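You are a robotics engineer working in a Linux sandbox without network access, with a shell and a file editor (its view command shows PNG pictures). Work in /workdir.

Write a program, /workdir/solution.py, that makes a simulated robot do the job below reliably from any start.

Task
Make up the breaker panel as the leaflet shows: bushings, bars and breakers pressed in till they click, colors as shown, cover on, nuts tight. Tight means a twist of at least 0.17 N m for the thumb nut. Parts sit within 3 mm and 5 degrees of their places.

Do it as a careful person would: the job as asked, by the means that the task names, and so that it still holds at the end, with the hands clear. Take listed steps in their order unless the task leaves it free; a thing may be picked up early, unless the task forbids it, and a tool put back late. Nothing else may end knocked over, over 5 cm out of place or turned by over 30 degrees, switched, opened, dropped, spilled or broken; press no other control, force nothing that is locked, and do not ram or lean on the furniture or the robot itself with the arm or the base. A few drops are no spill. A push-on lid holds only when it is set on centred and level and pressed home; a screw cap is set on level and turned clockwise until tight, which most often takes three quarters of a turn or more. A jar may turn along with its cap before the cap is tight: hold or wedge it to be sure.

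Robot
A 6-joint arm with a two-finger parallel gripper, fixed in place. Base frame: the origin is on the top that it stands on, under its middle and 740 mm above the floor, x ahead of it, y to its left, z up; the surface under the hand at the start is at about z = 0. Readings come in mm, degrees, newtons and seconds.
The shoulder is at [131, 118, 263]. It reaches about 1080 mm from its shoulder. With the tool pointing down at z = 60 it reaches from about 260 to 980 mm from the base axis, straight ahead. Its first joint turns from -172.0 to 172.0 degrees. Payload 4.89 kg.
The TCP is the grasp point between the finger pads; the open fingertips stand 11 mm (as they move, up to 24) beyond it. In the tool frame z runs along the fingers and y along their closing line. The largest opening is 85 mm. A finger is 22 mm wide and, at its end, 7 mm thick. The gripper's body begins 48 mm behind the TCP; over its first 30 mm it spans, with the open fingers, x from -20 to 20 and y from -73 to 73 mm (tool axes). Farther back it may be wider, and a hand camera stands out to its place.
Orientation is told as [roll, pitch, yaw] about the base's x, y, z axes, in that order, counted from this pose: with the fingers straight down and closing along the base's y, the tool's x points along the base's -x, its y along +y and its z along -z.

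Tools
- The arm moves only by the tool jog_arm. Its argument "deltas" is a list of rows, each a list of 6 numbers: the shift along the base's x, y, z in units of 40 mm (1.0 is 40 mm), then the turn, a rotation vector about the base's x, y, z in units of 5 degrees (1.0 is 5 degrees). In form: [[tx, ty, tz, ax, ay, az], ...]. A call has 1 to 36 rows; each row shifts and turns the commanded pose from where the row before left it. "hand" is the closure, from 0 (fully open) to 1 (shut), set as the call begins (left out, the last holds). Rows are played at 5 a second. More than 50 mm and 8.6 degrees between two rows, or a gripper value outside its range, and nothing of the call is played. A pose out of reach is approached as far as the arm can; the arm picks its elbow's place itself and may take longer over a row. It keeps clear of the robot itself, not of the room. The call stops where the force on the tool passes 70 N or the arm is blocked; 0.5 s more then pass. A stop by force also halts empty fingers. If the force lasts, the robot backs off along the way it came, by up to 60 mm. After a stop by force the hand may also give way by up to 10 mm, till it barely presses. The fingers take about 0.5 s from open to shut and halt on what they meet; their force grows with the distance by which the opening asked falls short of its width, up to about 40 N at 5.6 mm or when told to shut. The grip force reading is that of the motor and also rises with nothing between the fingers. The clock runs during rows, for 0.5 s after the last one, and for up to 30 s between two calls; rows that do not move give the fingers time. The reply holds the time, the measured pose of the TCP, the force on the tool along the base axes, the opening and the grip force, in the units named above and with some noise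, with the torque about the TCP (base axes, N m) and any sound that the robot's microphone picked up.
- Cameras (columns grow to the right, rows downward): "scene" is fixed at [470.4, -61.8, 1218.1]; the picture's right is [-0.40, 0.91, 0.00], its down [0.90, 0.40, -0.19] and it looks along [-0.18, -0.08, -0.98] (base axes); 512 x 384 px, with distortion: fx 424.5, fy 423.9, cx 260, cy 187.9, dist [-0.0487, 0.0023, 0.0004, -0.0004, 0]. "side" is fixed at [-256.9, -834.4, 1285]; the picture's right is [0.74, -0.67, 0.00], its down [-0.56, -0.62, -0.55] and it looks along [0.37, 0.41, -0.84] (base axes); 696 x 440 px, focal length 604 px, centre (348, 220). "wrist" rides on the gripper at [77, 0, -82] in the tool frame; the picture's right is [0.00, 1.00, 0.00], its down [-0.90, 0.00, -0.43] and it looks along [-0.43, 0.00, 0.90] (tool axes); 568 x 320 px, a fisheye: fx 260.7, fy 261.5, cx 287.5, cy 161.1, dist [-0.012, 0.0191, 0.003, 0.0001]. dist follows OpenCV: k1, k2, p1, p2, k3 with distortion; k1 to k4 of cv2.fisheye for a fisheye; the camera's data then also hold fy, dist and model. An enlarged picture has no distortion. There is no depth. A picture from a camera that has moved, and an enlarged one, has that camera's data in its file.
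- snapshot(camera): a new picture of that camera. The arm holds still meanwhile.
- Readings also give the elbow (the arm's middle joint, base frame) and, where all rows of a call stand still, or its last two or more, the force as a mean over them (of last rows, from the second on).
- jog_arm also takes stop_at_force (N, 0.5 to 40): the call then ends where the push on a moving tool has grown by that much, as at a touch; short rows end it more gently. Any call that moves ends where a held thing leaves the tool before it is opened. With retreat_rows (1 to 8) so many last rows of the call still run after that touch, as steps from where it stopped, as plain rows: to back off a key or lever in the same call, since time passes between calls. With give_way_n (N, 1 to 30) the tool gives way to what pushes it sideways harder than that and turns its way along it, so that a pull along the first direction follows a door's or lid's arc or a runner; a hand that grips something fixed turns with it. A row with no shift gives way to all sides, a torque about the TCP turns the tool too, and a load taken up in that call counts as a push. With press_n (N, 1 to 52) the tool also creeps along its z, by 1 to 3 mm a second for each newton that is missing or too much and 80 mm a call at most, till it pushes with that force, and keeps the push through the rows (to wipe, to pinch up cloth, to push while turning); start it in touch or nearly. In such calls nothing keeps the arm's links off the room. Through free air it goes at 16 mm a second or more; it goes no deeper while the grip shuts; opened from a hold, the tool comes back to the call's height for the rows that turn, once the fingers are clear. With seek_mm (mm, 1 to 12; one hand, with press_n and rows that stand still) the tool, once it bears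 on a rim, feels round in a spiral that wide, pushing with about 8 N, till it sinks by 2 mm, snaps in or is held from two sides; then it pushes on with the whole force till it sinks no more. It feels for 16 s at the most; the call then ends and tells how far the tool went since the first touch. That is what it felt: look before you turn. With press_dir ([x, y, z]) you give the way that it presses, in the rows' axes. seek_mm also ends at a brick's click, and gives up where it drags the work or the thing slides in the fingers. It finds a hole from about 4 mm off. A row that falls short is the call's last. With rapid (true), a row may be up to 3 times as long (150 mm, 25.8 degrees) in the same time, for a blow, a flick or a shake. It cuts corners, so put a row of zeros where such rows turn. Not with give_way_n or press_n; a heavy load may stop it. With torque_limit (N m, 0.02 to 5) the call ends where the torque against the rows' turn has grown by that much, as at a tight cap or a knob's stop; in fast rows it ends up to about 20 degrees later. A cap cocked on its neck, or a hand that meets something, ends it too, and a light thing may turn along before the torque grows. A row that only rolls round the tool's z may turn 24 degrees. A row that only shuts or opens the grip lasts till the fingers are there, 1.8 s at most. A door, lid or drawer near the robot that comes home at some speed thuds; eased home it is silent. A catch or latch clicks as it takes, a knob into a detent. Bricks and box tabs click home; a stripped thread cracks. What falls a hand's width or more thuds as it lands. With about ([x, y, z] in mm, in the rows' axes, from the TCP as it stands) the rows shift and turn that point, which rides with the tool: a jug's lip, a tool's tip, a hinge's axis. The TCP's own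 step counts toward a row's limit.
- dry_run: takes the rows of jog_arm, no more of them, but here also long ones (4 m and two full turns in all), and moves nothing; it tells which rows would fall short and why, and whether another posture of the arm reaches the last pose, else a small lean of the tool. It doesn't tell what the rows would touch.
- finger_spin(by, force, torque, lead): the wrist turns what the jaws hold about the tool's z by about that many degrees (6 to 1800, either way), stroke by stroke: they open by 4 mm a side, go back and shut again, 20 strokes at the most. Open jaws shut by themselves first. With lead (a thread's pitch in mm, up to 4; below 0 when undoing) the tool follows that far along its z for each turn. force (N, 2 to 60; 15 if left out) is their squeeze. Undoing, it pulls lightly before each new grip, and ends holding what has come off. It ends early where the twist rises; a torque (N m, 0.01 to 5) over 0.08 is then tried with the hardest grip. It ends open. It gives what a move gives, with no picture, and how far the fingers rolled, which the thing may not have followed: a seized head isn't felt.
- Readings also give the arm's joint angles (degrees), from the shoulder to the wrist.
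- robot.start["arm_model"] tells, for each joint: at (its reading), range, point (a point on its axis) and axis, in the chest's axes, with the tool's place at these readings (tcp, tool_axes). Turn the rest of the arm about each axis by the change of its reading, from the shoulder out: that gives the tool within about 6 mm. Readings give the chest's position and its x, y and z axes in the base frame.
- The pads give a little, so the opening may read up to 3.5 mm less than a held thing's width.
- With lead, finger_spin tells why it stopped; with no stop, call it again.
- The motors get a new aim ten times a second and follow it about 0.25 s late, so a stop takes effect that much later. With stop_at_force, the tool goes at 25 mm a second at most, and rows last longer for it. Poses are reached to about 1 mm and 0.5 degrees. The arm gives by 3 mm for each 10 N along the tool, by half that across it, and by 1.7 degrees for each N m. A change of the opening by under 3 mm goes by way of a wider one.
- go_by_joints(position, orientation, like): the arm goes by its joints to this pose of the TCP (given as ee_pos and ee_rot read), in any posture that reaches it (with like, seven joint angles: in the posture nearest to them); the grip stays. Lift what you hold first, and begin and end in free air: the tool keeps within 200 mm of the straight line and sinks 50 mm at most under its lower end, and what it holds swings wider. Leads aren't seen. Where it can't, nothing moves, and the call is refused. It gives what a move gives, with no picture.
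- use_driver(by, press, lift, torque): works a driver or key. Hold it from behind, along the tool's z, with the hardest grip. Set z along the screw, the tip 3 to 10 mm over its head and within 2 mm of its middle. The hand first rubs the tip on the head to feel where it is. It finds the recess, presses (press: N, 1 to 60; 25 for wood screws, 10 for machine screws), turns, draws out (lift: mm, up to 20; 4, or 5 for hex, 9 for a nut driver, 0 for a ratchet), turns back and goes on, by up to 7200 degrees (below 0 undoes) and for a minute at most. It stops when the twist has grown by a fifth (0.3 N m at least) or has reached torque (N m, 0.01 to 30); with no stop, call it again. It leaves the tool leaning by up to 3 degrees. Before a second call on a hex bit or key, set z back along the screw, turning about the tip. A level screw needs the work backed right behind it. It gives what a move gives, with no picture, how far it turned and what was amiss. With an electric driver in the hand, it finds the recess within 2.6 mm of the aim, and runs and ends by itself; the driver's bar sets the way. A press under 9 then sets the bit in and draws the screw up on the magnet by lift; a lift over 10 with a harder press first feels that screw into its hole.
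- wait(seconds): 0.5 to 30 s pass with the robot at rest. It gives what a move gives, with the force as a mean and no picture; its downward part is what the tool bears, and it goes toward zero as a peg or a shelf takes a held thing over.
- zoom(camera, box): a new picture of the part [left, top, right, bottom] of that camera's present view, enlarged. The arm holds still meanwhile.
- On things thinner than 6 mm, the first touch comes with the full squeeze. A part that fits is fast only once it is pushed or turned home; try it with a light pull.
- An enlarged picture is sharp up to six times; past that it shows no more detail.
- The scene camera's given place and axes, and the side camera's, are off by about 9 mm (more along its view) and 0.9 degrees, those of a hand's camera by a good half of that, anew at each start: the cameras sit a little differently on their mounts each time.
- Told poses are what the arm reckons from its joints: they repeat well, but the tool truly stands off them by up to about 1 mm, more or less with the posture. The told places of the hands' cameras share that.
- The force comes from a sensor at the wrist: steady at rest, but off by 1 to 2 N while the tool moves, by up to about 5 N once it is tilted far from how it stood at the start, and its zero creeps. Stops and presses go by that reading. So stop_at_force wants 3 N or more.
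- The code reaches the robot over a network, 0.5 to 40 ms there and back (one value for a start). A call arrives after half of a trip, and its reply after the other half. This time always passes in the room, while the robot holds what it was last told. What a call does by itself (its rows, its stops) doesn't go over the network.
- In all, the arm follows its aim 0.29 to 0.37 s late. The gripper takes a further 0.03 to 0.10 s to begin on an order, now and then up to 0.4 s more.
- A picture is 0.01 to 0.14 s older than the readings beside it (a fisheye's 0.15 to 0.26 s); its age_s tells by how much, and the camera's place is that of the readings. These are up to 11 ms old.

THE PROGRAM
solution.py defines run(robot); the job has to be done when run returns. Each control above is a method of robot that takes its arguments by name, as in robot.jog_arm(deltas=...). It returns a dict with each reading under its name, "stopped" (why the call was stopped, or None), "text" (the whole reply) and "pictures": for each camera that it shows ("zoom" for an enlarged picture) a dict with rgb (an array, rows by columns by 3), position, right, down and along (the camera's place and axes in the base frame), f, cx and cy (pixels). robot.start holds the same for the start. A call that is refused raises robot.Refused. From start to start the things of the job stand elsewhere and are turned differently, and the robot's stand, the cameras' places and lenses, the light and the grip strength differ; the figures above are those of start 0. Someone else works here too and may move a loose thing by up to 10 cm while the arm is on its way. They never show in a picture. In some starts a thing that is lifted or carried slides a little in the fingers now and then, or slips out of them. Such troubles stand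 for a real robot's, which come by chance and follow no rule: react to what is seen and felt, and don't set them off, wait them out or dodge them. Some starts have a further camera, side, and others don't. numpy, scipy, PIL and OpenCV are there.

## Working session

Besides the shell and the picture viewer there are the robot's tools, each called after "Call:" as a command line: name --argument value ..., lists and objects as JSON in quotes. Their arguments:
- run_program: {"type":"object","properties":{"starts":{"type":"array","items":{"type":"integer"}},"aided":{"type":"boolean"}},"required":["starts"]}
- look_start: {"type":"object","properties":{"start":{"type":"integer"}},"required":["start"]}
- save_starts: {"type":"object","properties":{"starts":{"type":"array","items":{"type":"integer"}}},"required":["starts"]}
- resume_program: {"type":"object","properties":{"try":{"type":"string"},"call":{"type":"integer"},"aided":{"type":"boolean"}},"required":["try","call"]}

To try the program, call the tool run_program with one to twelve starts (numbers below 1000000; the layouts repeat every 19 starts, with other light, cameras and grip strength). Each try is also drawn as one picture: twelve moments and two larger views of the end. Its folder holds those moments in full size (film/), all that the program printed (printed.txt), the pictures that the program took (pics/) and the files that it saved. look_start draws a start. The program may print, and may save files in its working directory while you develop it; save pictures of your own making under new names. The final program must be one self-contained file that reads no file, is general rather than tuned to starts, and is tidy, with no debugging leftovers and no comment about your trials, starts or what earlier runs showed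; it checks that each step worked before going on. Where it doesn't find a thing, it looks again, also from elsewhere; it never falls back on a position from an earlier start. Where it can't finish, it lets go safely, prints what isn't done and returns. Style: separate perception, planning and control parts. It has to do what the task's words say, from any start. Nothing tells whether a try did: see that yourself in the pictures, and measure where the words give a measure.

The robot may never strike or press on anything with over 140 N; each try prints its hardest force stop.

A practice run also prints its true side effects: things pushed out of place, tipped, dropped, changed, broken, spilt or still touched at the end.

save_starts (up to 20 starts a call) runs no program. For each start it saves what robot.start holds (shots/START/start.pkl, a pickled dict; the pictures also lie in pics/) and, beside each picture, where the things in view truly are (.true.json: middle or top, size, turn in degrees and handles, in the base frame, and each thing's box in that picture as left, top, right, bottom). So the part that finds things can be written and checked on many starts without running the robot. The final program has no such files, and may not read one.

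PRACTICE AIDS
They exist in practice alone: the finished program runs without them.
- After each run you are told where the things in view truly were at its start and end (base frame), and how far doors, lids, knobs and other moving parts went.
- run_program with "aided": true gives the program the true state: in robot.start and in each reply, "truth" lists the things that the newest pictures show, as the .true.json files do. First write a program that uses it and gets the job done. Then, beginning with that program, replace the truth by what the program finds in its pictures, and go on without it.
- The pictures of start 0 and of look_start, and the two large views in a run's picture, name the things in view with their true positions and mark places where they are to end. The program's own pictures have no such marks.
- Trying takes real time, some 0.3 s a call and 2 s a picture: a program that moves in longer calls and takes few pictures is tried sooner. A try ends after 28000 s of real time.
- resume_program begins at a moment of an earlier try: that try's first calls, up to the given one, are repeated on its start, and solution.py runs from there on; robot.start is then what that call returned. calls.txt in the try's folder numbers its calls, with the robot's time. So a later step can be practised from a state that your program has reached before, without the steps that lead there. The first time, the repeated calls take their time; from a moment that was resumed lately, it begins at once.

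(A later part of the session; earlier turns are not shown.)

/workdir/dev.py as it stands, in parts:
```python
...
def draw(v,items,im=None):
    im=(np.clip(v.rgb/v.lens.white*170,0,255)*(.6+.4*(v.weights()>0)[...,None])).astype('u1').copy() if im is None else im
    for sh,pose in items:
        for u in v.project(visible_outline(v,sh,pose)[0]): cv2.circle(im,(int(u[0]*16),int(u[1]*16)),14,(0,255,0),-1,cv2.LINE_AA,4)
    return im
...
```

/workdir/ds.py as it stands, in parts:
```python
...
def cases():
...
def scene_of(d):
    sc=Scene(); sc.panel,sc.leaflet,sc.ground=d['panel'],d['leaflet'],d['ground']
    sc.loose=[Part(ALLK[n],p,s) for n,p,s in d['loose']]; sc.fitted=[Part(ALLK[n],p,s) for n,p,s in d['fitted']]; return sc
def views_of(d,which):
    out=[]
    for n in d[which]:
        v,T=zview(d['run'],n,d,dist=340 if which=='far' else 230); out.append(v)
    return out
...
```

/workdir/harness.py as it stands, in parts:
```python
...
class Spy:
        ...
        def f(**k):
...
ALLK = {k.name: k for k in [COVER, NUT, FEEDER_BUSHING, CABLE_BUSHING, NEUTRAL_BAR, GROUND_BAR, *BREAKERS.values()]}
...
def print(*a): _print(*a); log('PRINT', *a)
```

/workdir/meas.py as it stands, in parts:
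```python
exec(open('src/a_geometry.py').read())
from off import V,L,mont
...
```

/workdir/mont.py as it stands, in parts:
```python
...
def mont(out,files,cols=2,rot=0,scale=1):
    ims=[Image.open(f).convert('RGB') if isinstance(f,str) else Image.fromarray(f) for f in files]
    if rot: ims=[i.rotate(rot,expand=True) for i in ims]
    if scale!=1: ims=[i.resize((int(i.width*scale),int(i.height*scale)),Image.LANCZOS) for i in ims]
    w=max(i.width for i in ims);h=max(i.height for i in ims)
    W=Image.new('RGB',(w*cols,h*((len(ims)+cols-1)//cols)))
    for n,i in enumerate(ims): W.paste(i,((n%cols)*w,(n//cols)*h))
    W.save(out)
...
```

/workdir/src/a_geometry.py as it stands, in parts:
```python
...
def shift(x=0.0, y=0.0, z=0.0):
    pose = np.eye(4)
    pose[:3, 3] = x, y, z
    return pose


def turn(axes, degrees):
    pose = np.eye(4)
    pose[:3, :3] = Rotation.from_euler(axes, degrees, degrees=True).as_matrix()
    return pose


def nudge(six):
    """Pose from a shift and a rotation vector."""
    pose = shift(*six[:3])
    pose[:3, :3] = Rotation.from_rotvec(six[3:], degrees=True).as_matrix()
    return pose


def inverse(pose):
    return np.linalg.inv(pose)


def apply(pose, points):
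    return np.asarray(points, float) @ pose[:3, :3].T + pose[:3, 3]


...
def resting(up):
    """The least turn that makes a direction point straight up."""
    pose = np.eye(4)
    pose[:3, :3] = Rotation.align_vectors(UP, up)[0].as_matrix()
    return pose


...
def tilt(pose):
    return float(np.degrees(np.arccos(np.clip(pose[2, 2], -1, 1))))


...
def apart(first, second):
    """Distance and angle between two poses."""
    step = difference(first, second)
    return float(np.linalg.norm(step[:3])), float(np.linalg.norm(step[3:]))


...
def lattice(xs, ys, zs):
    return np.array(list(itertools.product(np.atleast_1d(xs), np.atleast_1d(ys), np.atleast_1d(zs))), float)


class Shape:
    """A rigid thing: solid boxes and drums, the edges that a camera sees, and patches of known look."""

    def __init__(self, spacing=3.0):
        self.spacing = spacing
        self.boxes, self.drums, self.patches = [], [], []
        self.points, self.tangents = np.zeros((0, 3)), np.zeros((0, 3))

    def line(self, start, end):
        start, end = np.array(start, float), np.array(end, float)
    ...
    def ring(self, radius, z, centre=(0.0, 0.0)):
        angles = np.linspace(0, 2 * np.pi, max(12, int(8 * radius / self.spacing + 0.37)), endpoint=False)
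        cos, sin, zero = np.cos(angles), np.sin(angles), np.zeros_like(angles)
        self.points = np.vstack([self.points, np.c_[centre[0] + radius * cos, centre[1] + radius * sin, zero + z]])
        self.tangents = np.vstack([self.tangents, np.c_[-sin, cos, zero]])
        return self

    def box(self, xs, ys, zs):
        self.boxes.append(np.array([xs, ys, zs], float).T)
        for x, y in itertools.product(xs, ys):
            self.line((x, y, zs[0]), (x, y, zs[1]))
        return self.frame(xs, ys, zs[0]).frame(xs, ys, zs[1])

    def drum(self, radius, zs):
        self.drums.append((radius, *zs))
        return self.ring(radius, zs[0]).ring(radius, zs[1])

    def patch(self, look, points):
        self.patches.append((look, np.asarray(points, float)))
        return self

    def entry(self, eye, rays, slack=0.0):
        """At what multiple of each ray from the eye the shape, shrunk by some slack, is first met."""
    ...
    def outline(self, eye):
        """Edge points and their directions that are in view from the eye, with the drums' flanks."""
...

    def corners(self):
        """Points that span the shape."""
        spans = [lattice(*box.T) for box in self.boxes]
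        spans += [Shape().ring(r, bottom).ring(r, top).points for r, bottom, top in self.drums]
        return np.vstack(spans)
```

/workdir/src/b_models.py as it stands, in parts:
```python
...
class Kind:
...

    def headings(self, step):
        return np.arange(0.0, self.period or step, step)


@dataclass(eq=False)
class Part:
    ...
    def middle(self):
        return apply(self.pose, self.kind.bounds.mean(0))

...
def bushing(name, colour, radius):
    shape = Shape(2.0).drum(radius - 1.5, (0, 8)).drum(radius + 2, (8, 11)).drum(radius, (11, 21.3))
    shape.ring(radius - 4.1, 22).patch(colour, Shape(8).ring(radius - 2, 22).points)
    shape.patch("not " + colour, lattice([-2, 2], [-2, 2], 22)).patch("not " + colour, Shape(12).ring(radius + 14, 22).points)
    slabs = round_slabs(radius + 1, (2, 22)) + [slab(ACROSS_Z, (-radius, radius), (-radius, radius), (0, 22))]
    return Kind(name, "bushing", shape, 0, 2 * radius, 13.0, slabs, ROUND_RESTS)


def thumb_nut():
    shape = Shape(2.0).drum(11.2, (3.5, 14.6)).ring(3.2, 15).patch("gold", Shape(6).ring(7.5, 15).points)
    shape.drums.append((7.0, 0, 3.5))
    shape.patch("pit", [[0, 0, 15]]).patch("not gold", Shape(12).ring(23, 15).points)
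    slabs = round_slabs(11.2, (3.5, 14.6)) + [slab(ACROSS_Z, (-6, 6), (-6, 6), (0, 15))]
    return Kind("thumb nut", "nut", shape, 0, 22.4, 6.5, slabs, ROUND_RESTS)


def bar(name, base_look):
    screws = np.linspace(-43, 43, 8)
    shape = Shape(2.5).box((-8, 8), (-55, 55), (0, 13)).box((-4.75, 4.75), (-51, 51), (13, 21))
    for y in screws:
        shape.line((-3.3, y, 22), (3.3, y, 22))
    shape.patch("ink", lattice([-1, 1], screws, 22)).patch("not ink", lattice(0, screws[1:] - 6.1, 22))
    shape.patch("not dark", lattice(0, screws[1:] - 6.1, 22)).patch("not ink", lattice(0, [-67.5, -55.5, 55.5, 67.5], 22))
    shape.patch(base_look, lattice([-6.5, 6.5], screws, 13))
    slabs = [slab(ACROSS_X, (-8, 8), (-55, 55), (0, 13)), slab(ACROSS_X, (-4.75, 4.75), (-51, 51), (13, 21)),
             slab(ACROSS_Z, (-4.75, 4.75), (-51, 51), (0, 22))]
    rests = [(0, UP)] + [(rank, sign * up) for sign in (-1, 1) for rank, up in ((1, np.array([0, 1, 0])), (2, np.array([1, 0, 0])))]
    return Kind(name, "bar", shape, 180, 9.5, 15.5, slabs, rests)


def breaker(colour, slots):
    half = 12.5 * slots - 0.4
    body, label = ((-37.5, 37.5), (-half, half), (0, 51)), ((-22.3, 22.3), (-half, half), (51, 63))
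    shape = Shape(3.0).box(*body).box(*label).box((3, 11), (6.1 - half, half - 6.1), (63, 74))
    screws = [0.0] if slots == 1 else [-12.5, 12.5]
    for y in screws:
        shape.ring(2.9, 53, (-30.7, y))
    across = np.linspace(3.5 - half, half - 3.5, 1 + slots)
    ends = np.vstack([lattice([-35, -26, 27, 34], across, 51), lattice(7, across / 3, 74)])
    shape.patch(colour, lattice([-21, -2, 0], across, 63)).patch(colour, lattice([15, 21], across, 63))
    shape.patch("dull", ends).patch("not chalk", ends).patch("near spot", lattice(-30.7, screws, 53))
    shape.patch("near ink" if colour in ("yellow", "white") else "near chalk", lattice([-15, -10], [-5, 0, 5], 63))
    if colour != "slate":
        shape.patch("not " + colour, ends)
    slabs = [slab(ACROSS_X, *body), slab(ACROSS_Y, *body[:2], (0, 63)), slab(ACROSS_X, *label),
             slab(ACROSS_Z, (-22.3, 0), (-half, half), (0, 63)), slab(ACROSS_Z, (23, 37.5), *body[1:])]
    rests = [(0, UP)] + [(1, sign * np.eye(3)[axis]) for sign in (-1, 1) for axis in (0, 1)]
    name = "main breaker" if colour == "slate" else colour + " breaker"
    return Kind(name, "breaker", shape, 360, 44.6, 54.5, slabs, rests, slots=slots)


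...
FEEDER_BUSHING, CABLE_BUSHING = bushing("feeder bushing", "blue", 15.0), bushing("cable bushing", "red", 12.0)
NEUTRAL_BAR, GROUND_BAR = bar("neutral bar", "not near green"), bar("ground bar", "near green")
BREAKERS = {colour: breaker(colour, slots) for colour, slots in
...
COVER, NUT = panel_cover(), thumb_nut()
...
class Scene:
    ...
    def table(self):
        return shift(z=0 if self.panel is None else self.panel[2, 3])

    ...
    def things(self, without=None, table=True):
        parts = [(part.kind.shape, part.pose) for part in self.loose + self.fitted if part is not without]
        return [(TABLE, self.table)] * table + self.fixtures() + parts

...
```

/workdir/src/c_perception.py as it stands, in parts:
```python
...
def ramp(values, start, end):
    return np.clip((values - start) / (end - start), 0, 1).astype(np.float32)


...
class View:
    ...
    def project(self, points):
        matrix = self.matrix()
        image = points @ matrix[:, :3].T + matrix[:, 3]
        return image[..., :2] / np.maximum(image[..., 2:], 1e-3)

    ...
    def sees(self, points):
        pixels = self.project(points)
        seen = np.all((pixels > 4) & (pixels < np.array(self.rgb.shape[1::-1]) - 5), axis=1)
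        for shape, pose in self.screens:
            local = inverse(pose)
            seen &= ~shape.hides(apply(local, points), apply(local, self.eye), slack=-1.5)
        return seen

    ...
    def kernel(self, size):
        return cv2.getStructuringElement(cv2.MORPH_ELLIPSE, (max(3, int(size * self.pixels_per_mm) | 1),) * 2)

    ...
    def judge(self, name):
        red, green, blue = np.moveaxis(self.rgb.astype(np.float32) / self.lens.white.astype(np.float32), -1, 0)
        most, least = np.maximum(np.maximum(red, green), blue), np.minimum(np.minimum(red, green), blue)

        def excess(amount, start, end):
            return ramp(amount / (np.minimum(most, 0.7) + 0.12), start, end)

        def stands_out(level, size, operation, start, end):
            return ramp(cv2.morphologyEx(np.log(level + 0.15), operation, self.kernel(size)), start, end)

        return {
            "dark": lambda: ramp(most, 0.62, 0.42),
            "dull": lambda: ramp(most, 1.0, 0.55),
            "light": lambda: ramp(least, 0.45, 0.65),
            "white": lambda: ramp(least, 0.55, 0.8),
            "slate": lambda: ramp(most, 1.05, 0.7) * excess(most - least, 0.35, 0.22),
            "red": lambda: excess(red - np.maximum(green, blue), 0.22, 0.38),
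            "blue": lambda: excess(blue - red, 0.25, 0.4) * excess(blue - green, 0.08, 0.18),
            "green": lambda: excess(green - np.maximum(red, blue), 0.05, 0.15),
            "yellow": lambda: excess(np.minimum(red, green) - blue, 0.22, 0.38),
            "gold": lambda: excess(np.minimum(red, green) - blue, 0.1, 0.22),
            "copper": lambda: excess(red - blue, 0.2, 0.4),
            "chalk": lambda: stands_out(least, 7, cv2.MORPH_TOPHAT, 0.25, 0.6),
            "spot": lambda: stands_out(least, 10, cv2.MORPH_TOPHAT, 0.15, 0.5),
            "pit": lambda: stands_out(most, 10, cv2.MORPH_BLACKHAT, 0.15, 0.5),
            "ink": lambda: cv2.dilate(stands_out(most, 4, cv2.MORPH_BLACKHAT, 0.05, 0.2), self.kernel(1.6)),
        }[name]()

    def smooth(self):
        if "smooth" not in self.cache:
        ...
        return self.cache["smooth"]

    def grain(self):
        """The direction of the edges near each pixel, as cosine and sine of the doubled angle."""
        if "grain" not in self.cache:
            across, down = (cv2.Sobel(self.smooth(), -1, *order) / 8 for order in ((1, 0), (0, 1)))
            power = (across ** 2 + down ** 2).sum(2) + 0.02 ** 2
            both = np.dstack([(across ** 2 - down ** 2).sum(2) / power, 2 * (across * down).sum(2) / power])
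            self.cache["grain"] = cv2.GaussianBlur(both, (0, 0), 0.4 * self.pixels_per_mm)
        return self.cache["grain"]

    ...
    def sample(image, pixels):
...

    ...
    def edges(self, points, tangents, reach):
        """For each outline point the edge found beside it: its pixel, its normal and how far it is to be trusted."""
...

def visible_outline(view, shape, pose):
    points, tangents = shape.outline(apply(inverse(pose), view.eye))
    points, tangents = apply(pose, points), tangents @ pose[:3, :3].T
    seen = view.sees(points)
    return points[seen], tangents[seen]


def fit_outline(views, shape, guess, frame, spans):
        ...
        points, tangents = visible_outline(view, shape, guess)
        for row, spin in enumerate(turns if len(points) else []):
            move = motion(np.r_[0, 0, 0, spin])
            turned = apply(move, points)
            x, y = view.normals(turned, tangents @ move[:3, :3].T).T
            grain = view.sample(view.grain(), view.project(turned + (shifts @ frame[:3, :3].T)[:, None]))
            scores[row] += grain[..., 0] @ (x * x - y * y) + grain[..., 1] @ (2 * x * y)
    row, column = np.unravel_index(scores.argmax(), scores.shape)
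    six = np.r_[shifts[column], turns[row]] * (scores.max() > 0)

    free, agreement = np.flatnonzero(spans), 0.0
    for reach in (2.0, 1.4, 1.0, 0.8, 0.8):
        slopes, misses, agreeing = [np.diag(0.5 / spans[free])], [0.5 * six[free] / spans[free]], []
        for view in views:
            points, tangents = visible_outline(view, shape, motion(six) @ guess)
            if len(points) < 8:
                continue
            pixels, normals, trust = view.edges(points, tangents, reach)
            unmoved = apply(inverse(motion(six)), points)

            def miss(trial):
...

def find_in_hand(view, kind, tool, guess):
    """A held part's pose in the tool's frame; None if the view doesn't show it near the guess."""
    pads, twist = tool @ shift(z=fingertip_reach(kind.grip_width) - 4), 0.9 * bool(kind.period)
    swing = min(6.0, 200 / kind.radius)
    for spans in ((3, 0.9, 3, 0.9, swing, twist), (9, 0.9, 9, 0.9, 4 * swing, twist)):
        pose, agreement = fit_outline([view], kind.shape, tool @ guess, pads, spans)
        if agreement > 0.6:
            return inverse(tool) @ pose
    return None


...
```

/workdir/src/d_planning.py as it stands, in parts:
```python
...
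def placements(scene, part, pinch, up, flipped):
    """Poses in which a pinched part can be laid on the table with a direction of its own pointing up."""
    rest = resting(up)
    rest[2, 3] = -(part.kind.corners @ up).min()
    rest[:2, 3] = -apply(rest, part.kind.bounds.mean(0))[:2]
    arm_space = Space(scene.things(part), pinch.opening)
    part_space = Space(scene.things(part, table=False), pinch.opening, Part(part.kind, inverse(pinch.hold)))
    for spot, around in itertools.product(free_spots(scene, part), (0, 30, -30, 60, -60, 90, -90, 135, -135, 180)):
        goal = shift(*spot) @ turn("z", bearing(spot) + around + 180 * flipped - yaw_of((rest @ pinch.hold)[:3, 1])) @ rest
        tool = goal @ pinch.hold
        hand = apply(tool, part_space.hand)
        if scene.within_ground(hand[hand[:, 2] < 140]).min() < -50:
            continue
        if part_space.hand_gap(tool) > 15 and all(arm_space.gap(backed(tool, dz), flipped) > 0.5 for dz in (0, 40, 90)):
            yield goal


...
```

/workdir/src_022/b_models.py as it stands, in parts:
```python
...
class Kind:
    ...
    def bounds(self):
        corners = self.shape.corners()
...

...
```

View /workdir/v/a.png

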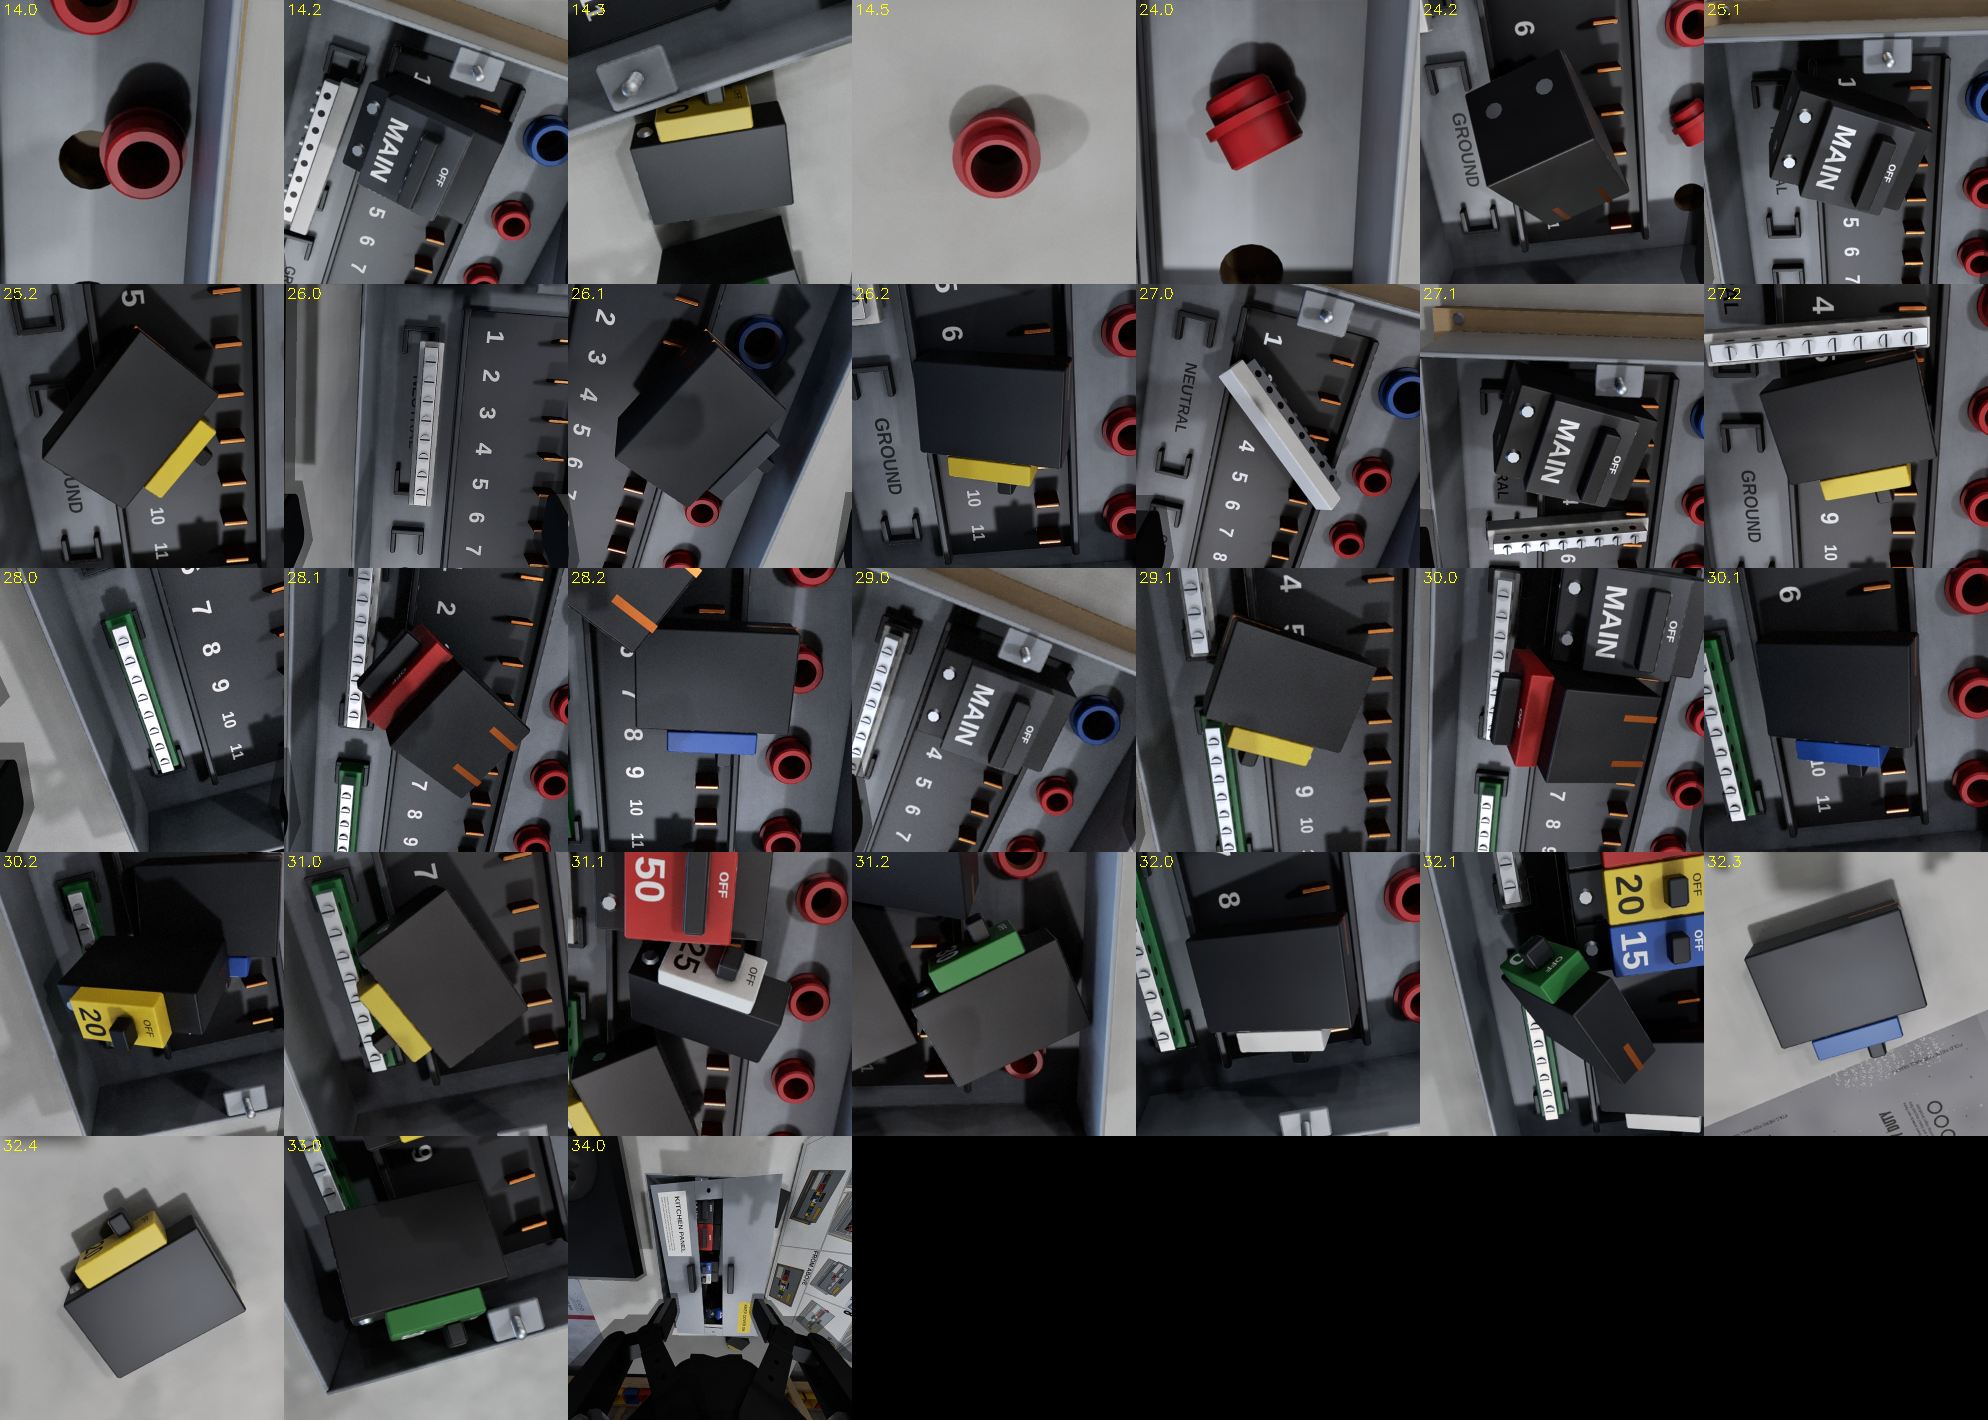

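```bash
cd /workdir; cp -r src src_025; python - <<'E'
p='src/a_geometry.py'; s=open(p).read()
s=s.replace("self.boxes, self.drums, self.patches = [], [], []","self.boxes, self.drums, self.patches, self.coats = [], [], [], []")
s=s.replace('''    def box(self, xs, ys, zs):
        self.boxes.append(np.array([xs, ys, zs], float).T)
''','''    def box(self, xs, ys, zs, look=None):
        self.boxes.append(np.array([xs, ys, zs], float).T)
        if look:
            inner = lattice(*(np.linspace(low, high, 2 * int((high - low) / 16) + 3)[1::2] for low, high in (xs, ys, zs)))
            self.coats.append((look, Shape().box(xs, ys, zs), inner))
''')
s=s.replace('''    def drum(self, radius, zs):
        self.drums.append((radius, *zs))
''','''    def drum(self, radius, zs, look=None):
        self.drums.append((radius, *zs))
        if look:
            self.coats.append((look, Shape().drum(radius, zs), Shape().ring(radius - 2.5, np.mean(zs)).points))
''')
s=s.replace('''    def corners(self):''','''    def skin(self, eye):
        """For each coated solid its look and those of its inner points that no other solid hides from the eye."""
        found = [(look, points[solid.entry(eye, points - eye) <= self.entry(eye, points - eye) + 1e-3]) for look, solid, points in self.coats]
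        return [(look, points) for look, points in found if len(points)]

    def corners(self):''')
s=s.replace('''"""A rigid thing: solid boxes and drums, the edges that a camera sees, and patches of known look."""''','''"""A rigid thing: solid boxes and drums, the edges that a camera sees, and how it looks.

    Patches tell its looks from above while it is upright, coats those of its solids from any side.
    """''')
open(p,'w').write(s)
p='src/b_models.py'; s=open(p).read()
s=s.replace("shape = Shape(2.0).drum(radius - 1.5, (0, 8)).drum(radius + 2, (8, 11)).drum(radius, (11, 21.3))","shape = Shape(2.0).drum(radius - 1.5, (0, 8), colour).drum(radius + 2, (8, 11), colour).drum(radius, (11, 21.3), colour)")
s=s.replace("shape.ring(radius - 4.1, 22).patch(","shape.ring(radius - 4.1, 0).ring(radius - 4.1, 22).patch(")
s=s.replace("Shape(2.0).drum(11.2, (3.5, 14.6))",'Shape(2.0).drum(11.2, (3.5, 14.6), "gold")')
s=s.replace('''def bar(name, base_look):''','''def bar(name, colour, base_look):''')
s=s.replace("box((-8, 8), (-55, 55), (0, 13)).box((-4.75, 4.75), (-51, 51), (13, 21))\n    for y",'box((-8, 8), (-55, 55), (0, 13), colour).box((-4.75, 4.75), (-51, 51), (13, 21), "pale")\n    for y')
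s=s.replace('bar("neutral bar", "not near green"), bar("ground bar", "near green")','bar("neutral bar", "pale", "not near green"), bar("ground bar", "green", "near green")')
s=s.replace("Shape(3.0).box(*body).box(*label).box(",'Shape(3.0).box(*body, "plain").box(*label, {"white": "pale"}.get(colour, colour)).box(')
open(p,'w').write(s)
p='src/c_perception.py'; s=open(p).read()
s=s.replace('''            "chalk": lambda''','''            "pale": lambda: ramp(least, 0.25, 0.5) * excess(most - least, 0.35, 0.22),
            "plain": lambda: ramp(most, 1.0, 0.7) * excess(most - least, 0.35, 0.22) * ramp(self.roughness(), 0.03, 0.012),
            "chalk": lambda''')
s=s.replace('''    def grain(self):
        """The direction of the edges near each pixel, as cosine and sine of the doubled angle."""
        if "grain" not in self.cache:
            across, down = (cv2.Sobel(self.smooth(), -1, *order) / 8 for order in ((1, 0), (0, 1)))
''','''    def slopes(self):
        return [cv2.Sobel(self.smooth(), -1, *order) / 8 for order in ((1, 0), (0, 1))]

    def roughness(self):
        return cv2.GaussianBlur(np.linalg.norm(np.dstack(self.slopes()), axis=2), (0, 0), 1.2 * self.pixels_per_mm)

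    def strokes(self, reach):
        """For each pixel and each of eight directions, how clearly (0 to 255) an edge runs that way within reach."""
        cosine, sine = np.moveaxis(self.grain(), -1, 0)
        angles = np.arange(8) * np.pi / 4
        return np.dstack([cv2.dilate(np.uint8(255 * ramp(-cosine * np.cos(angle) - sine * np.sin(angle) - 0.6 * np.hypot(cosine, sine), 0.02, 0.16)),
                                     self.kernel(2 * reach)) for angle in angles])

    def depths(self, things):
        """For each pixel, how far along the view the first of some things lies."""
        rows, columns = np.indices(self.rgb.shape[:2])[:, 1::3, 1::3]
        rays = np.dstack([(columns - self.middle[0]) / self.focal, (rows - self.middle[1]) / self.focal, np.ones(rows.shape)])
        rays = rays.reshape(-1, 3) @ self.pose[:3, :3].T
        depths = np.min([shape.entry(apply(inverse(pose), self.eye), rays @ pose[:3, :3], -1.5) for shape, pose in things], axis=0)
        return cv2.resize(np.float32(np.minimum(depths, 1e4)).reshape(rows.shape), self.rgb.shape[1::-1], interpolation=cv2.INTER_NEAREST)

    def grain(self):
        """The direction of the edges near each pixel, as cosine and sine of the doubled angle."""
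        if "grain" not in self.cache:
            across, down = self.slopes()
''')
s=s.replace('''def visible_outline(''','''def sphere(step):
    """Directions all round, about a step of so many degrees apart."""
    index = np.arange(int(4 * np.pi / np.radians(step) ** 2))
    z, angle = 1 - (2 * index + 1) / len(index), index * np.pi * (3 - np.sqrt(5))
    return np.c_[np.sqrt(1 - z * z) * np.cos(angle), np.sqrt(1 - z * z) * np.sin(angle), z]


class Volume:
    """What several views show at each point of the free space over a stretch of table, to search for parts however they lie."""
    WAYS = sphere(21.0)[:47]
    EDGE_SAMPLES, COAT_SAMPLES, HIGHEST = 50, 12, 92.0

    def __init__(self, views, things, middle, reach, size):
        self.views, self.cell, self.layers = views, max(4.0, size / 25), {}
        self.pad = int(size / self.cell) + 1
        side = np.arange(-int(reach / self.cell) - self.pad, int(reach / self.cell) + self.pad + 1) * self.cell
        heights = np.arange(0, self.HIGHEST + min(2 * size, 110) + 2 * self.cell, self.cell)
        self.points = middle + np.stack(np.meshgrid(heights, side, side, indexing="ij")[::-1], axis=-1)
        self.pixels, self.seen = [], []
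        for view in views:
            pixels = view.project(self.points)
            free = view.sample(view.depths(things + view.screens), pixels) > (self.points - view.eye) @ view.pose[:3, 2] + 1.5
            self.pixels.append(pixels)
            self.seen.append(free & np.all((pixels > 0) & (pixels < view.rgb.shape[1::-1]), axis=-1))
        self.count = np.sum(self.seen, axis=0, dtype=np.float32)
        strokes = [view.sample(view.strokes(self.cell), pixels) * seen[..., None] for view, pixels, seen in zip(views, self.pixels, self.seen)]
        level, self.edges = self.points[len(heights) // 3], []
        for way in self.WAYS:
            total = np.zeros(self.count.shape, np.float32)
            for view, stroke in zip(views, strokes):
                across, down = np.moveaxis(view.project(level + way) - view.project(level), -1, 0)
                total += np.take_along_axis(stroke, np.round(np.arctan2(down, across) * 8 / np.pi).astype(int)[None, ..., None] % 8, -1)[..., 0]
            self.edges.append(np.uint8(5 * ((total / 255 + 0.2) / (self.count + 0.5)) ** 2 + 0.7).clip(0, 5).ravel())

    def layer(self, look):
        if look not in self.layers:
            total = sum(view.sample(cv2.dilate(view.look(look), view.kernel(self.cell)), pixels) * np.float32(seen)
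                        for view, pixels, seen in zip(self.views, self.pixels, self.seen))
            self.layers[look] = np.uint8(21 * (total / 255 / (self.count + 0.3)) ** 2 + 0.5).ravel()
        return self.layers[look]

    def search(self, kind):
        """For each way that a part may be turned, the score and the pose of its likeliest place."""
        side, found = self.points.shape[1], []
        strides, first = np.array([1, side, side * side]), self.pad * (side + 1)
        length = (int(self.HIGHEST / self.cell) + 1) * side * side - 2 * first
        inside = np.pad(np.ones((side - 2 * self.pad,) * 2, np.uint8), self.pad)
        inside = 255 * np.tile(inside.ravel(), int(self.HIGHEST / self.cell) + 1)[first:first + length]

        def gather(layers, points):
            total = np.zeros(length, np.uint8)
            for layer, start in zip(layers, first + np.round(points / self.cell).astype(int) @ strides):
                total += layer[start:start + length]
            return total

        def evenly(count, samples):
            return np.linspace(0, count, samples, endpoint=False).astype(int)

        step = min(20.0, np.degrees(2.8 * self.cell / kind.size))
        for up in kind.attitudes(step):
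            rest, eye = kind.laid(up), kind.bounds.mean(0) + 400 * up
            points, tangents = kind.shape.outline(eye)
            chosen, skin = evenly(len(points), self.EDGE_SAMPLES), kind.shape.skin(eye)
            for angle in np.arange(0, 360, step):
                pose = turn("z", angle) @ rest
                ways = np.abs(tangents[chosen] @ pose[:3, :3].T @ self.WAYS.T).argmax(1)
                score = gather([self.edges[way] for way in ways], apply(pose, points[chosen])) & inside
                for look, inner in skin:
                    coat = gather(itertools.repeat(self.layer(look)), apply(pose, inner[evenly(len(inner), self.COAT_SAMPLES)]))
                    score = cv2.multiply(score, cv2.LUT(coat, np.uint8(255 * np.linspace(0.05, 1, 256) ** (1 / len(skin)))), scale=1 / 255).ravel()
                best = score.argmax()
                found.append((score[best] * len(points) ** 0.25, shift(*self.points.reshape(-1, 3)[first + best]) @ pose))
        return sorted(found, key=lambda hit: -hit[0])


def visible_outline(''',1)
s=s.replace('''    free, agreement = np.flatnonzero(spans), 0.0
    for reach in (2.0, 1.4, 1.0, 0.8, 0.8):
''','''    return settle_outline(views, shape, guess, frame, spans, six)


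def settle_outline(views, shape, guess, frame, spans, six, reaches=(2.0, 1.4, 1.0, 0.8, 0.8)):
    """The fine part of fitting an outline: from a first shift and turn on, it is drawn to edges within ever less reach."""
    local, free, agreement = inverse(frame), np.flatnonzero(spans), 0.0

    def motion(trial):
        return frame @ nudge(trial) @ local

    for reach in reaches:
''')
s=s.replace('''(scores.max() > 0)

    return settle''','''(scores.max() > 0)
    return settle''')
s=s.replace('''def find_in_hand(''','''def refit_freely(views, kind, guess, reaches):
    """The part that lies near a guess in any attitude, scored by its outline and its coats."""
    frame = guess @ shift(*kind.bounds.mean(0))
    spans = np.array([9, 9, 9, 20, 20, 20 * bool(kind.period)], float)
    pose, agreement = settle_outline(views, kind.shape, guess, frame, spans, np.zeros(6), reaches)
    shares = {}
    for view in views:
        for look, points in kind.shape.skin(apply(inverse(pose), view.eye)):
            points = apply(pose, points)
            values = view.sample(view.look(look), view.project(points)[None])[0] / 255
            shares.setdefault(look, []).extend(values[view.sees(points)])
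    coats = [(sum(values) + 1) / (len(values) + 2) for values in shares.values()]
    return Part(kind, pose, agreement * np.prod(coats) ** 0.25)


def find_in_hand(''')
open(p,'w').write(s)
p='src/b_models.py'; s=open(p).read()
s=s.replace('''
    def headings(self, step):
        return np.arange(0.0, self.period or step, step)
''','''        self.size = float(np.linalg.norm(self.corners - self.bounds.mean(0), axis=1).max())

    def headings(self, step):
        return np.arange(0.0, self.period or step, step)

    def attitudes(self, step):
        """The directions of its own that may point up after a fall, so many degrees apart."""
        if self.period == 0:
            return [turn("y", angle)[:3, 2] for angle in np.arange(0, 181, step)]
        ups = sphere(step)
        return ups[ups[:, 2] > 0.8] if self.family == "cover" else ups[ups[:, 1] > 0] if self.period == 180 else ups

    def laid(self, up):
        """Its pose on a level surface, over the origin, with a direction of its own pointing up."""
        pose = resting(up)
        pose[:3, 3] = -np.r_[apply(pose, self.bounds.mean(0))[:2], (self.corners @ up).min()]
        return pose
''')
open(p,'w').write(s)
# move sphere to geometry
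p='src/c_perception.py'; s=open(p).read()
i=s.index('def sphere('); j=s.index('class Volume'); sp=s[i:j]; s=s[:i]+s[j:]; open(p,'w').write(s)
p='src/a_geometry.py'; s=open(p).read(); s=s.replace('class Shape:',sp+'class Shape:'); open(p,'w').write(s)
p='src/d_planning.py'; s=open(p).read()
s=s.replace('''    rest = resting(up)
    rest[2, 3] = -(part.kind.corners @ up).min()
    rest[:2, 3] = -apply(rest, part.kind.bounds.mean(0))[:2]
''','''    rest = part.kind.laid(up)
''')
open(p,'w').write(s)
E
cat > t8.py <<'E'
from ds import *
def prep(d,which):
    sc=scene_of(d); vs=views_of(d,which)
    return sc,vs
def coarse(d):
    sc,vs=prep(d,'far'); k=ALLK[d['kind']]; mid=np.r_[d['at'][:2],sc.table[2,3]]
    t=time.time(); vol=Volume(vs,sc.things(),mid,150,k.size); t1=time.time(); hits=vol.search(k)
    return sc,vs,k,hits,(round(t1-t,1),round(time.time()-t1,1))
def err(k,pose,tr): return np.linalg.norm(apply(pose,k.bounds.mean(0))-tr['centre']),abs(tilt(pose)-tr['tilt'])
if __name__=='__main__':
    for d in cases():
        if d['id'] not in sys.argv[1:]: continue
        sc,vs,k,hits,ts=coarse(d); tr=d['truth'][0]
        good=[i for i,(s,p) in enumerate(hits) if err(k,p,tr)[0]<9 and err(k,p,tr)[1]<14]
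        print(d['id'],k.name,tr['centre'],tr['tilt'],ts,len(hits),'rank',good[:3],'best',round(hits[0][0]),np.round(err(k,hits[0][1],tr)),good and round(hits[good[0]][0]))
E
python t8.py 25.2 26.1 27.0 24.0 32.3
```

```text
24.0 cable bushing [368.0, -256.0, 29.0] 70 (2.9, 0.4) 180 rank [51, 57, 94] best 823 [  2. 110.] 762
25.2 yellow breaker [273.0, -228.0, 46.0] 97 (3.5, 18.1) 9052 rank [0, 3, 6] best 683 [4. 8.] 683
26.1 main breaker [350.0, -123.0, 64.0] 99 (2.9, 20.7) 11154 rank [251, 517, 626] best 682 [25. 13.] 607
27.0 neutral bar [297.0, -115.0, 47.0] 136 (3.7, 9.7) 5120 rank [2, 3, 5] best 798 [ 4. 64.] 791
32.3 blue breaker [368.0, -694.0, 12.0] 90 (3.3, 15.2) 9052 rank [0, 1, 3] best 636 [8. 8.] 636
```

```bash
cd /workdir; mkdir -p cache; cat > t9.py <<'E'
from t8 import *
from multiprocessing import Pool
cv2.setNumThreads(1)
def one(d):
    sc,vs,k,hits,ts=coarse(d); tr=d['truth'][0]
    pickle.dump(hits[:1500],open(f'cache/{d["id"]}.pkl','wb'))
    good=[i for i,(s,p) in enumerate(hits) if err(k,p,tr)[0]<9 and err(k,p,tr)[1]<14]
    return f"{d['id']} {k.name[:6]} d{np.hypot(*(d['at'][:2]-tr['centre'][:2])):.0f} t{sum(ts):.0f} rank {good[:2]} {round(hits[0][0])}/{good and round(hits[good[0]][0])}"
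def tumbled(): return [d for d in cases() if d['truth'] and (d['truth'][0]['tilt']>0 or d['truth'][0]['centre'][2] not in (11,12,37)) and (len(sys.argv)<2 or d['id'] in sys.argv[1:])]
if __name__=='__main__':
    with Pool(2) as P: print(' | '.join(P.map(one,tumbled(),1)))
E
OMP_NUM_THREADS=1 OPENBLAS_NUM_THREADS=1 python t9.py
```

```text
multiprocessing.pool.RemoteTraceback: 
"""
Traceback (most recent call last):
  File "/workdir/t9.py", line 5, in one
    sc,vs,k,hits,ts=coarse(d); tr=d['truth'][0]
                    ~~~~~~^^^
  File "/workdir/t8.py", line 7, in coarse
    t=time.time(); vol=Volume(vs,sc.things(),mid,150,k.size); t1=time.time(); hits=vol.search(k)
                                                                                   ~~~~~~~~~~^^^
  File "/workdir/src/c_perception.py", line 285, in search
    score = gather([self.edges[way] for way in ways], apply(pose, points[chosen])) & inside
            ~~~~~~^^^^^^^^^^^^^^^^^^^^^^^^^^^^^^^^^^^^^^^^^^^^^^^^^^^^^^^^^^^^^^^^
  File "/workdir/src/c_perception.py", line 271, in gather
    total += layer[start:start + length]
ValueError: operands could not be broadcast together with shapes (90372,) (86291,) (90372,) 
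"""

The above exception was the direct cause of the following exception:

Traceback (most recent call last):
  File "/workdir/t9.py", line 11, in <module>
    with Pool(2) as P: print(' | '.join(P.map(one,tumbled(),1)))
                                        ~~~~~^^^^^^^^^^^^^^^^^
ValueError: operands could not be broadcast together with shapes (90372,) (86291,) (90372,) 
```

```bash
cd /workdir; python - <<'E'
p='src/c_perception.py'; s=open(p).read()
s=s.replace('''    def __init__(self, views, things, middle, reach, size):
        self.views, self.cell, self.layers = views, max(4.0, size / 25), {}
        self.pad = int(size / self.cell) + 1
''','''    def __init__(self, views, things, middle, reach, kind):
        self.views, self.kind, self.cell, self.layers = views, kind, max(4.0, kind.size / 25), {}
        self.pad, self.step = int(kind.size / self.cell) + 1, min(20.0, np.degrees(2.8 * self.cell / kind.size))
        tallest = max(np.ptp(kind.corners @ up) for up in kind.attitudes(self.step))
''')
s=s.replace("self.HIGHEST + min(2 * size, 110) + 2 * self.cell","self.HIGHEST + tallest + 2 * self.cell")
s=s.replace('''    def search(self, kind):
        """For each way that a part may be turned, the score and the pose of its likeliest place."""
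        side, found = self.points.shape[1], []
''','''    def search(self):
        """For each way that the part may be turned, the score and the pose of its likeliest place."""
        kind, side, found = self.kind, self.points.shape[1], []
''')
s=s.replace('''        step = min(20.0, np.degrees(2.8 * self.cell / kind.size))
        for up in kind.attitudes(step):''','''        for up in kind.attitudes(self.step):''').replace("for angle in np.arange(0, 360, step):\n                pose = turn(\"z\", angle) @ rest","for angle in np.arange(0, 360, self.step):\n                pose = turn(\"z\", angle) @ rest")
open(p,'w').write(s)
E
sed -i 's/mid,150,k.size)/mid,150,k)/; s/vol.search(k)/vol.search()/' t8.py; ls cache | wc -l; export OMP_NUM_THREADS=1 OPENBLAS_NUM_THREADS=1; python t9.py 34.0 2>&1 | tail -3
cat > t10.py <<'E'
from t9 import *
def distinct(k,hits,n):
    out=[]
    for s,p in hits:
        c=apply(p,k.corners[:8] if k.period else [[0,0,0],[0,0,20]])
        if all(np.abs(c-o).max()>0.3*k.size for o,_ in out): out.append((c,p))
        if len(out)==n: break
    return [p for _,p in out]
def two(d):
    sc,vs=prep(d,'far'); k=ALLK[d['kind']]; tr=d['truth'][0]; hits=pickle.load(open(f'cache/{d["id"]}.pkl','rb')); t=time.time()
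    near=[(s,p) for s,p in sc.things(table=False) if np.hypot(*(p[:2,3]-d['at'][:2]))<330]
    for v in vs: v.screens+=near
    P=sorted([refit_freely(vs,k,p,(6,5,4,3,2,1.4,1.0)) for p in distinct(k,hits,60)],key=lambda p:-p.score)
    pickle.dump([(p.score,p.pose) for p in P],open(f'cache/{d["id"]}f.pkl','wb'))
    ok=[err(k,p.pose,tr)[0]<4 and err(k,p.pose,tr)[1]<6 for p in P]
    bad=[p for p in P if err(k,p.pose,tr)[0]>40]
    return f"{d['id']} {k.name[:6]} t{time.time()-t:.0f} rank {np.flatnonzero(ok)[:1]} best {P[0].score:.2f} {np.round(err(k,P[0].pose,tr))} true {P[ok.index(True)].score if any(ok) else 0:.2f} else {max([p.score for p,o in zip(P,ok) if not o]):.2f} far {bad[0].score if bad else 0:.2f}"
if __name__=='__main__':
    with Pool(2) as P: print('\n'.join(P.map(two,tumbled(),1)))
E
time python t10.py 2>&1 | tail -32
```

```text
30
34.0 cover d48 t5 rank [0, 1] 972/972
14.0 cable  t11 rank [0] best 0.66 [2. 5.] true 0.66 else 0.51 far 0.00
14.2 main b t10 rank [0] best 0.40 [2. 2.] true 0.40 else 0.25 far 0.25
14.3 yellow t12 rank [0] best 0.76 [2. 0.] true 0.76 else 0.42 far 0.00
14.5 cable  t7 rank [0] best 0.67 [2. 3.] true 0.67 else 0.54 far 0.00
24.0 cable  t8 rank [0] best 0.74 [2. 0.] true 0.74 else 0.47 far 0.00
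24.2 main b t12 rank [] best 0.31 [17. 51.] true 0.00 else 0.31 far 0.24
25.1 main b t12 rank [] best 0.18 [88. 77.] true 0.00 else 0.18 far 0.18
25.2 yellow t10 rank [0] best 0.76 [2. 1.] true 0.76 else 0.45 far 0.00
26.0 neutra t10 rank [1] best 0.71 [  8. 165.] true 0.60 else 0.71 far 0.30
26.1 main b t8 rank [] best 0.46 [23. 18.] true 0.00 else 0.46 far 0.00
26.2 yellow t10 rank [1] best 0.57 [2. 7.] true 0.53 else 0.57 far 0.30
27.0 neutra t13 rank [] best 0.65 [ 2. 10.] true 0.00 else 0.65 far 0.31
27.1 main b t13 rank [] best 0.24 [130.  78.] true 0.00 else 0.24 far 0.24
27.2 yellow t12 rank [0] best 0.65 [1. 0.] true 0.65 else 0.46 far 0.00
28.0 ground t14 rank [0] best 0.66 [1. 0.] true 0.66 else 0.45 far 0.21
28.1 red br t13 rank [] best 0.25 [19.  1.] true 0.00 else 0.25 far 0.00
28.2 blue b t11 rank [0] best 0.53 [1. 2.] true 0.53 else 0.36 far 0.00
29.0 main b t15 rank [] best 0.22 [161.  67.] true 0.00 else 0.22 far 0.22
29.1 yellow t11 rank [0] best 0.51 [2. 4.] true 0.51 else 0.39 far 0.00
30.0 red br t11 rank [] best 0.29 [21.  1.] true 0.00 else 0.29 far 0.00
30.1 blue b t11 rank [0] best 0.45 [1. 2.] true 0.45 else 0.29 far 0.20
30.2 yellow t11 rank [] best 0.23 [129. 126.] true 0.00 else 0.23 far 0.23
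31.0 yellow t14 rank [0] best 0.62 [1. 1.] true 0.62 else 0.42 far 0.00
31.1 white  t11 rank [0] best 0.42 [1. 2.] true 0.42 else 0.34 far 0.26
31.2 green  t13 rank [0] best 0.59 [1. 4.] true 0.59 else 0.41 far 0.30
32.0 white  t13 rank [0] best 0.59 [2. 1.] true 0.59 else 0.39 far 0.00
32.1 green  t13 rank [] best 0.40 [7. 3.] true 0.00 else 0.40 far 0.32
32.3 blue b t7 rank [0] best 0.85 [2. 1.] true 0.85 else 0.51 far 0.10
32.4 yellow t6 rank [0] best 0.86 [2. 0.] true 0.86 else 0.41 far 0.30
33.0 green  t14 rank [0] best 0.56 [1. 1.] true 0.56 else 0.44 far 0.00
34.0 cover t17 rank [] best 0.20 [38. 25.] true 0.00 else 0.20 far 0.18
real	3m0.994s
user	5m50.280s
sys	0m1.564s
```

```bash
cd /workdir; cat > t11.py <<'E'
from t9 import *
ims=[]
for d in tumbled():
    sc,vs=prep(d,'far'); k=ALLK[d['kind']]; tr=d['truth'][0]; s,p=pickle.load(open(f'cache/{d["id"]}f.pkl','rb'))[0]
    v=vs[0]; im=draw(v,[(k.shape,p)],np.uint8(255*np.clip(v.rgb/v.lens.white*.8,0,1)**.6)); u=v.project(np.array(tr['centre']))
    h=110 if k is not COVER else 280
    im=cv2.resize(cv2.getRectSubPix(im,(2*h,2*h),tuple(map(float,u))),(330,330)); cv2.putText(im,f"{d['id']} {s:.2f}",(2,14),0,.5,(255,255,0),1); ims.append(im)
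mont('v/a.png',ims,4)
E
python t11.py 24.2 25.1 26.0 26.1 27.0 27.1 28.1 29.0 30.0 30.2 32.1 34.0
```

```text
(no output)
```

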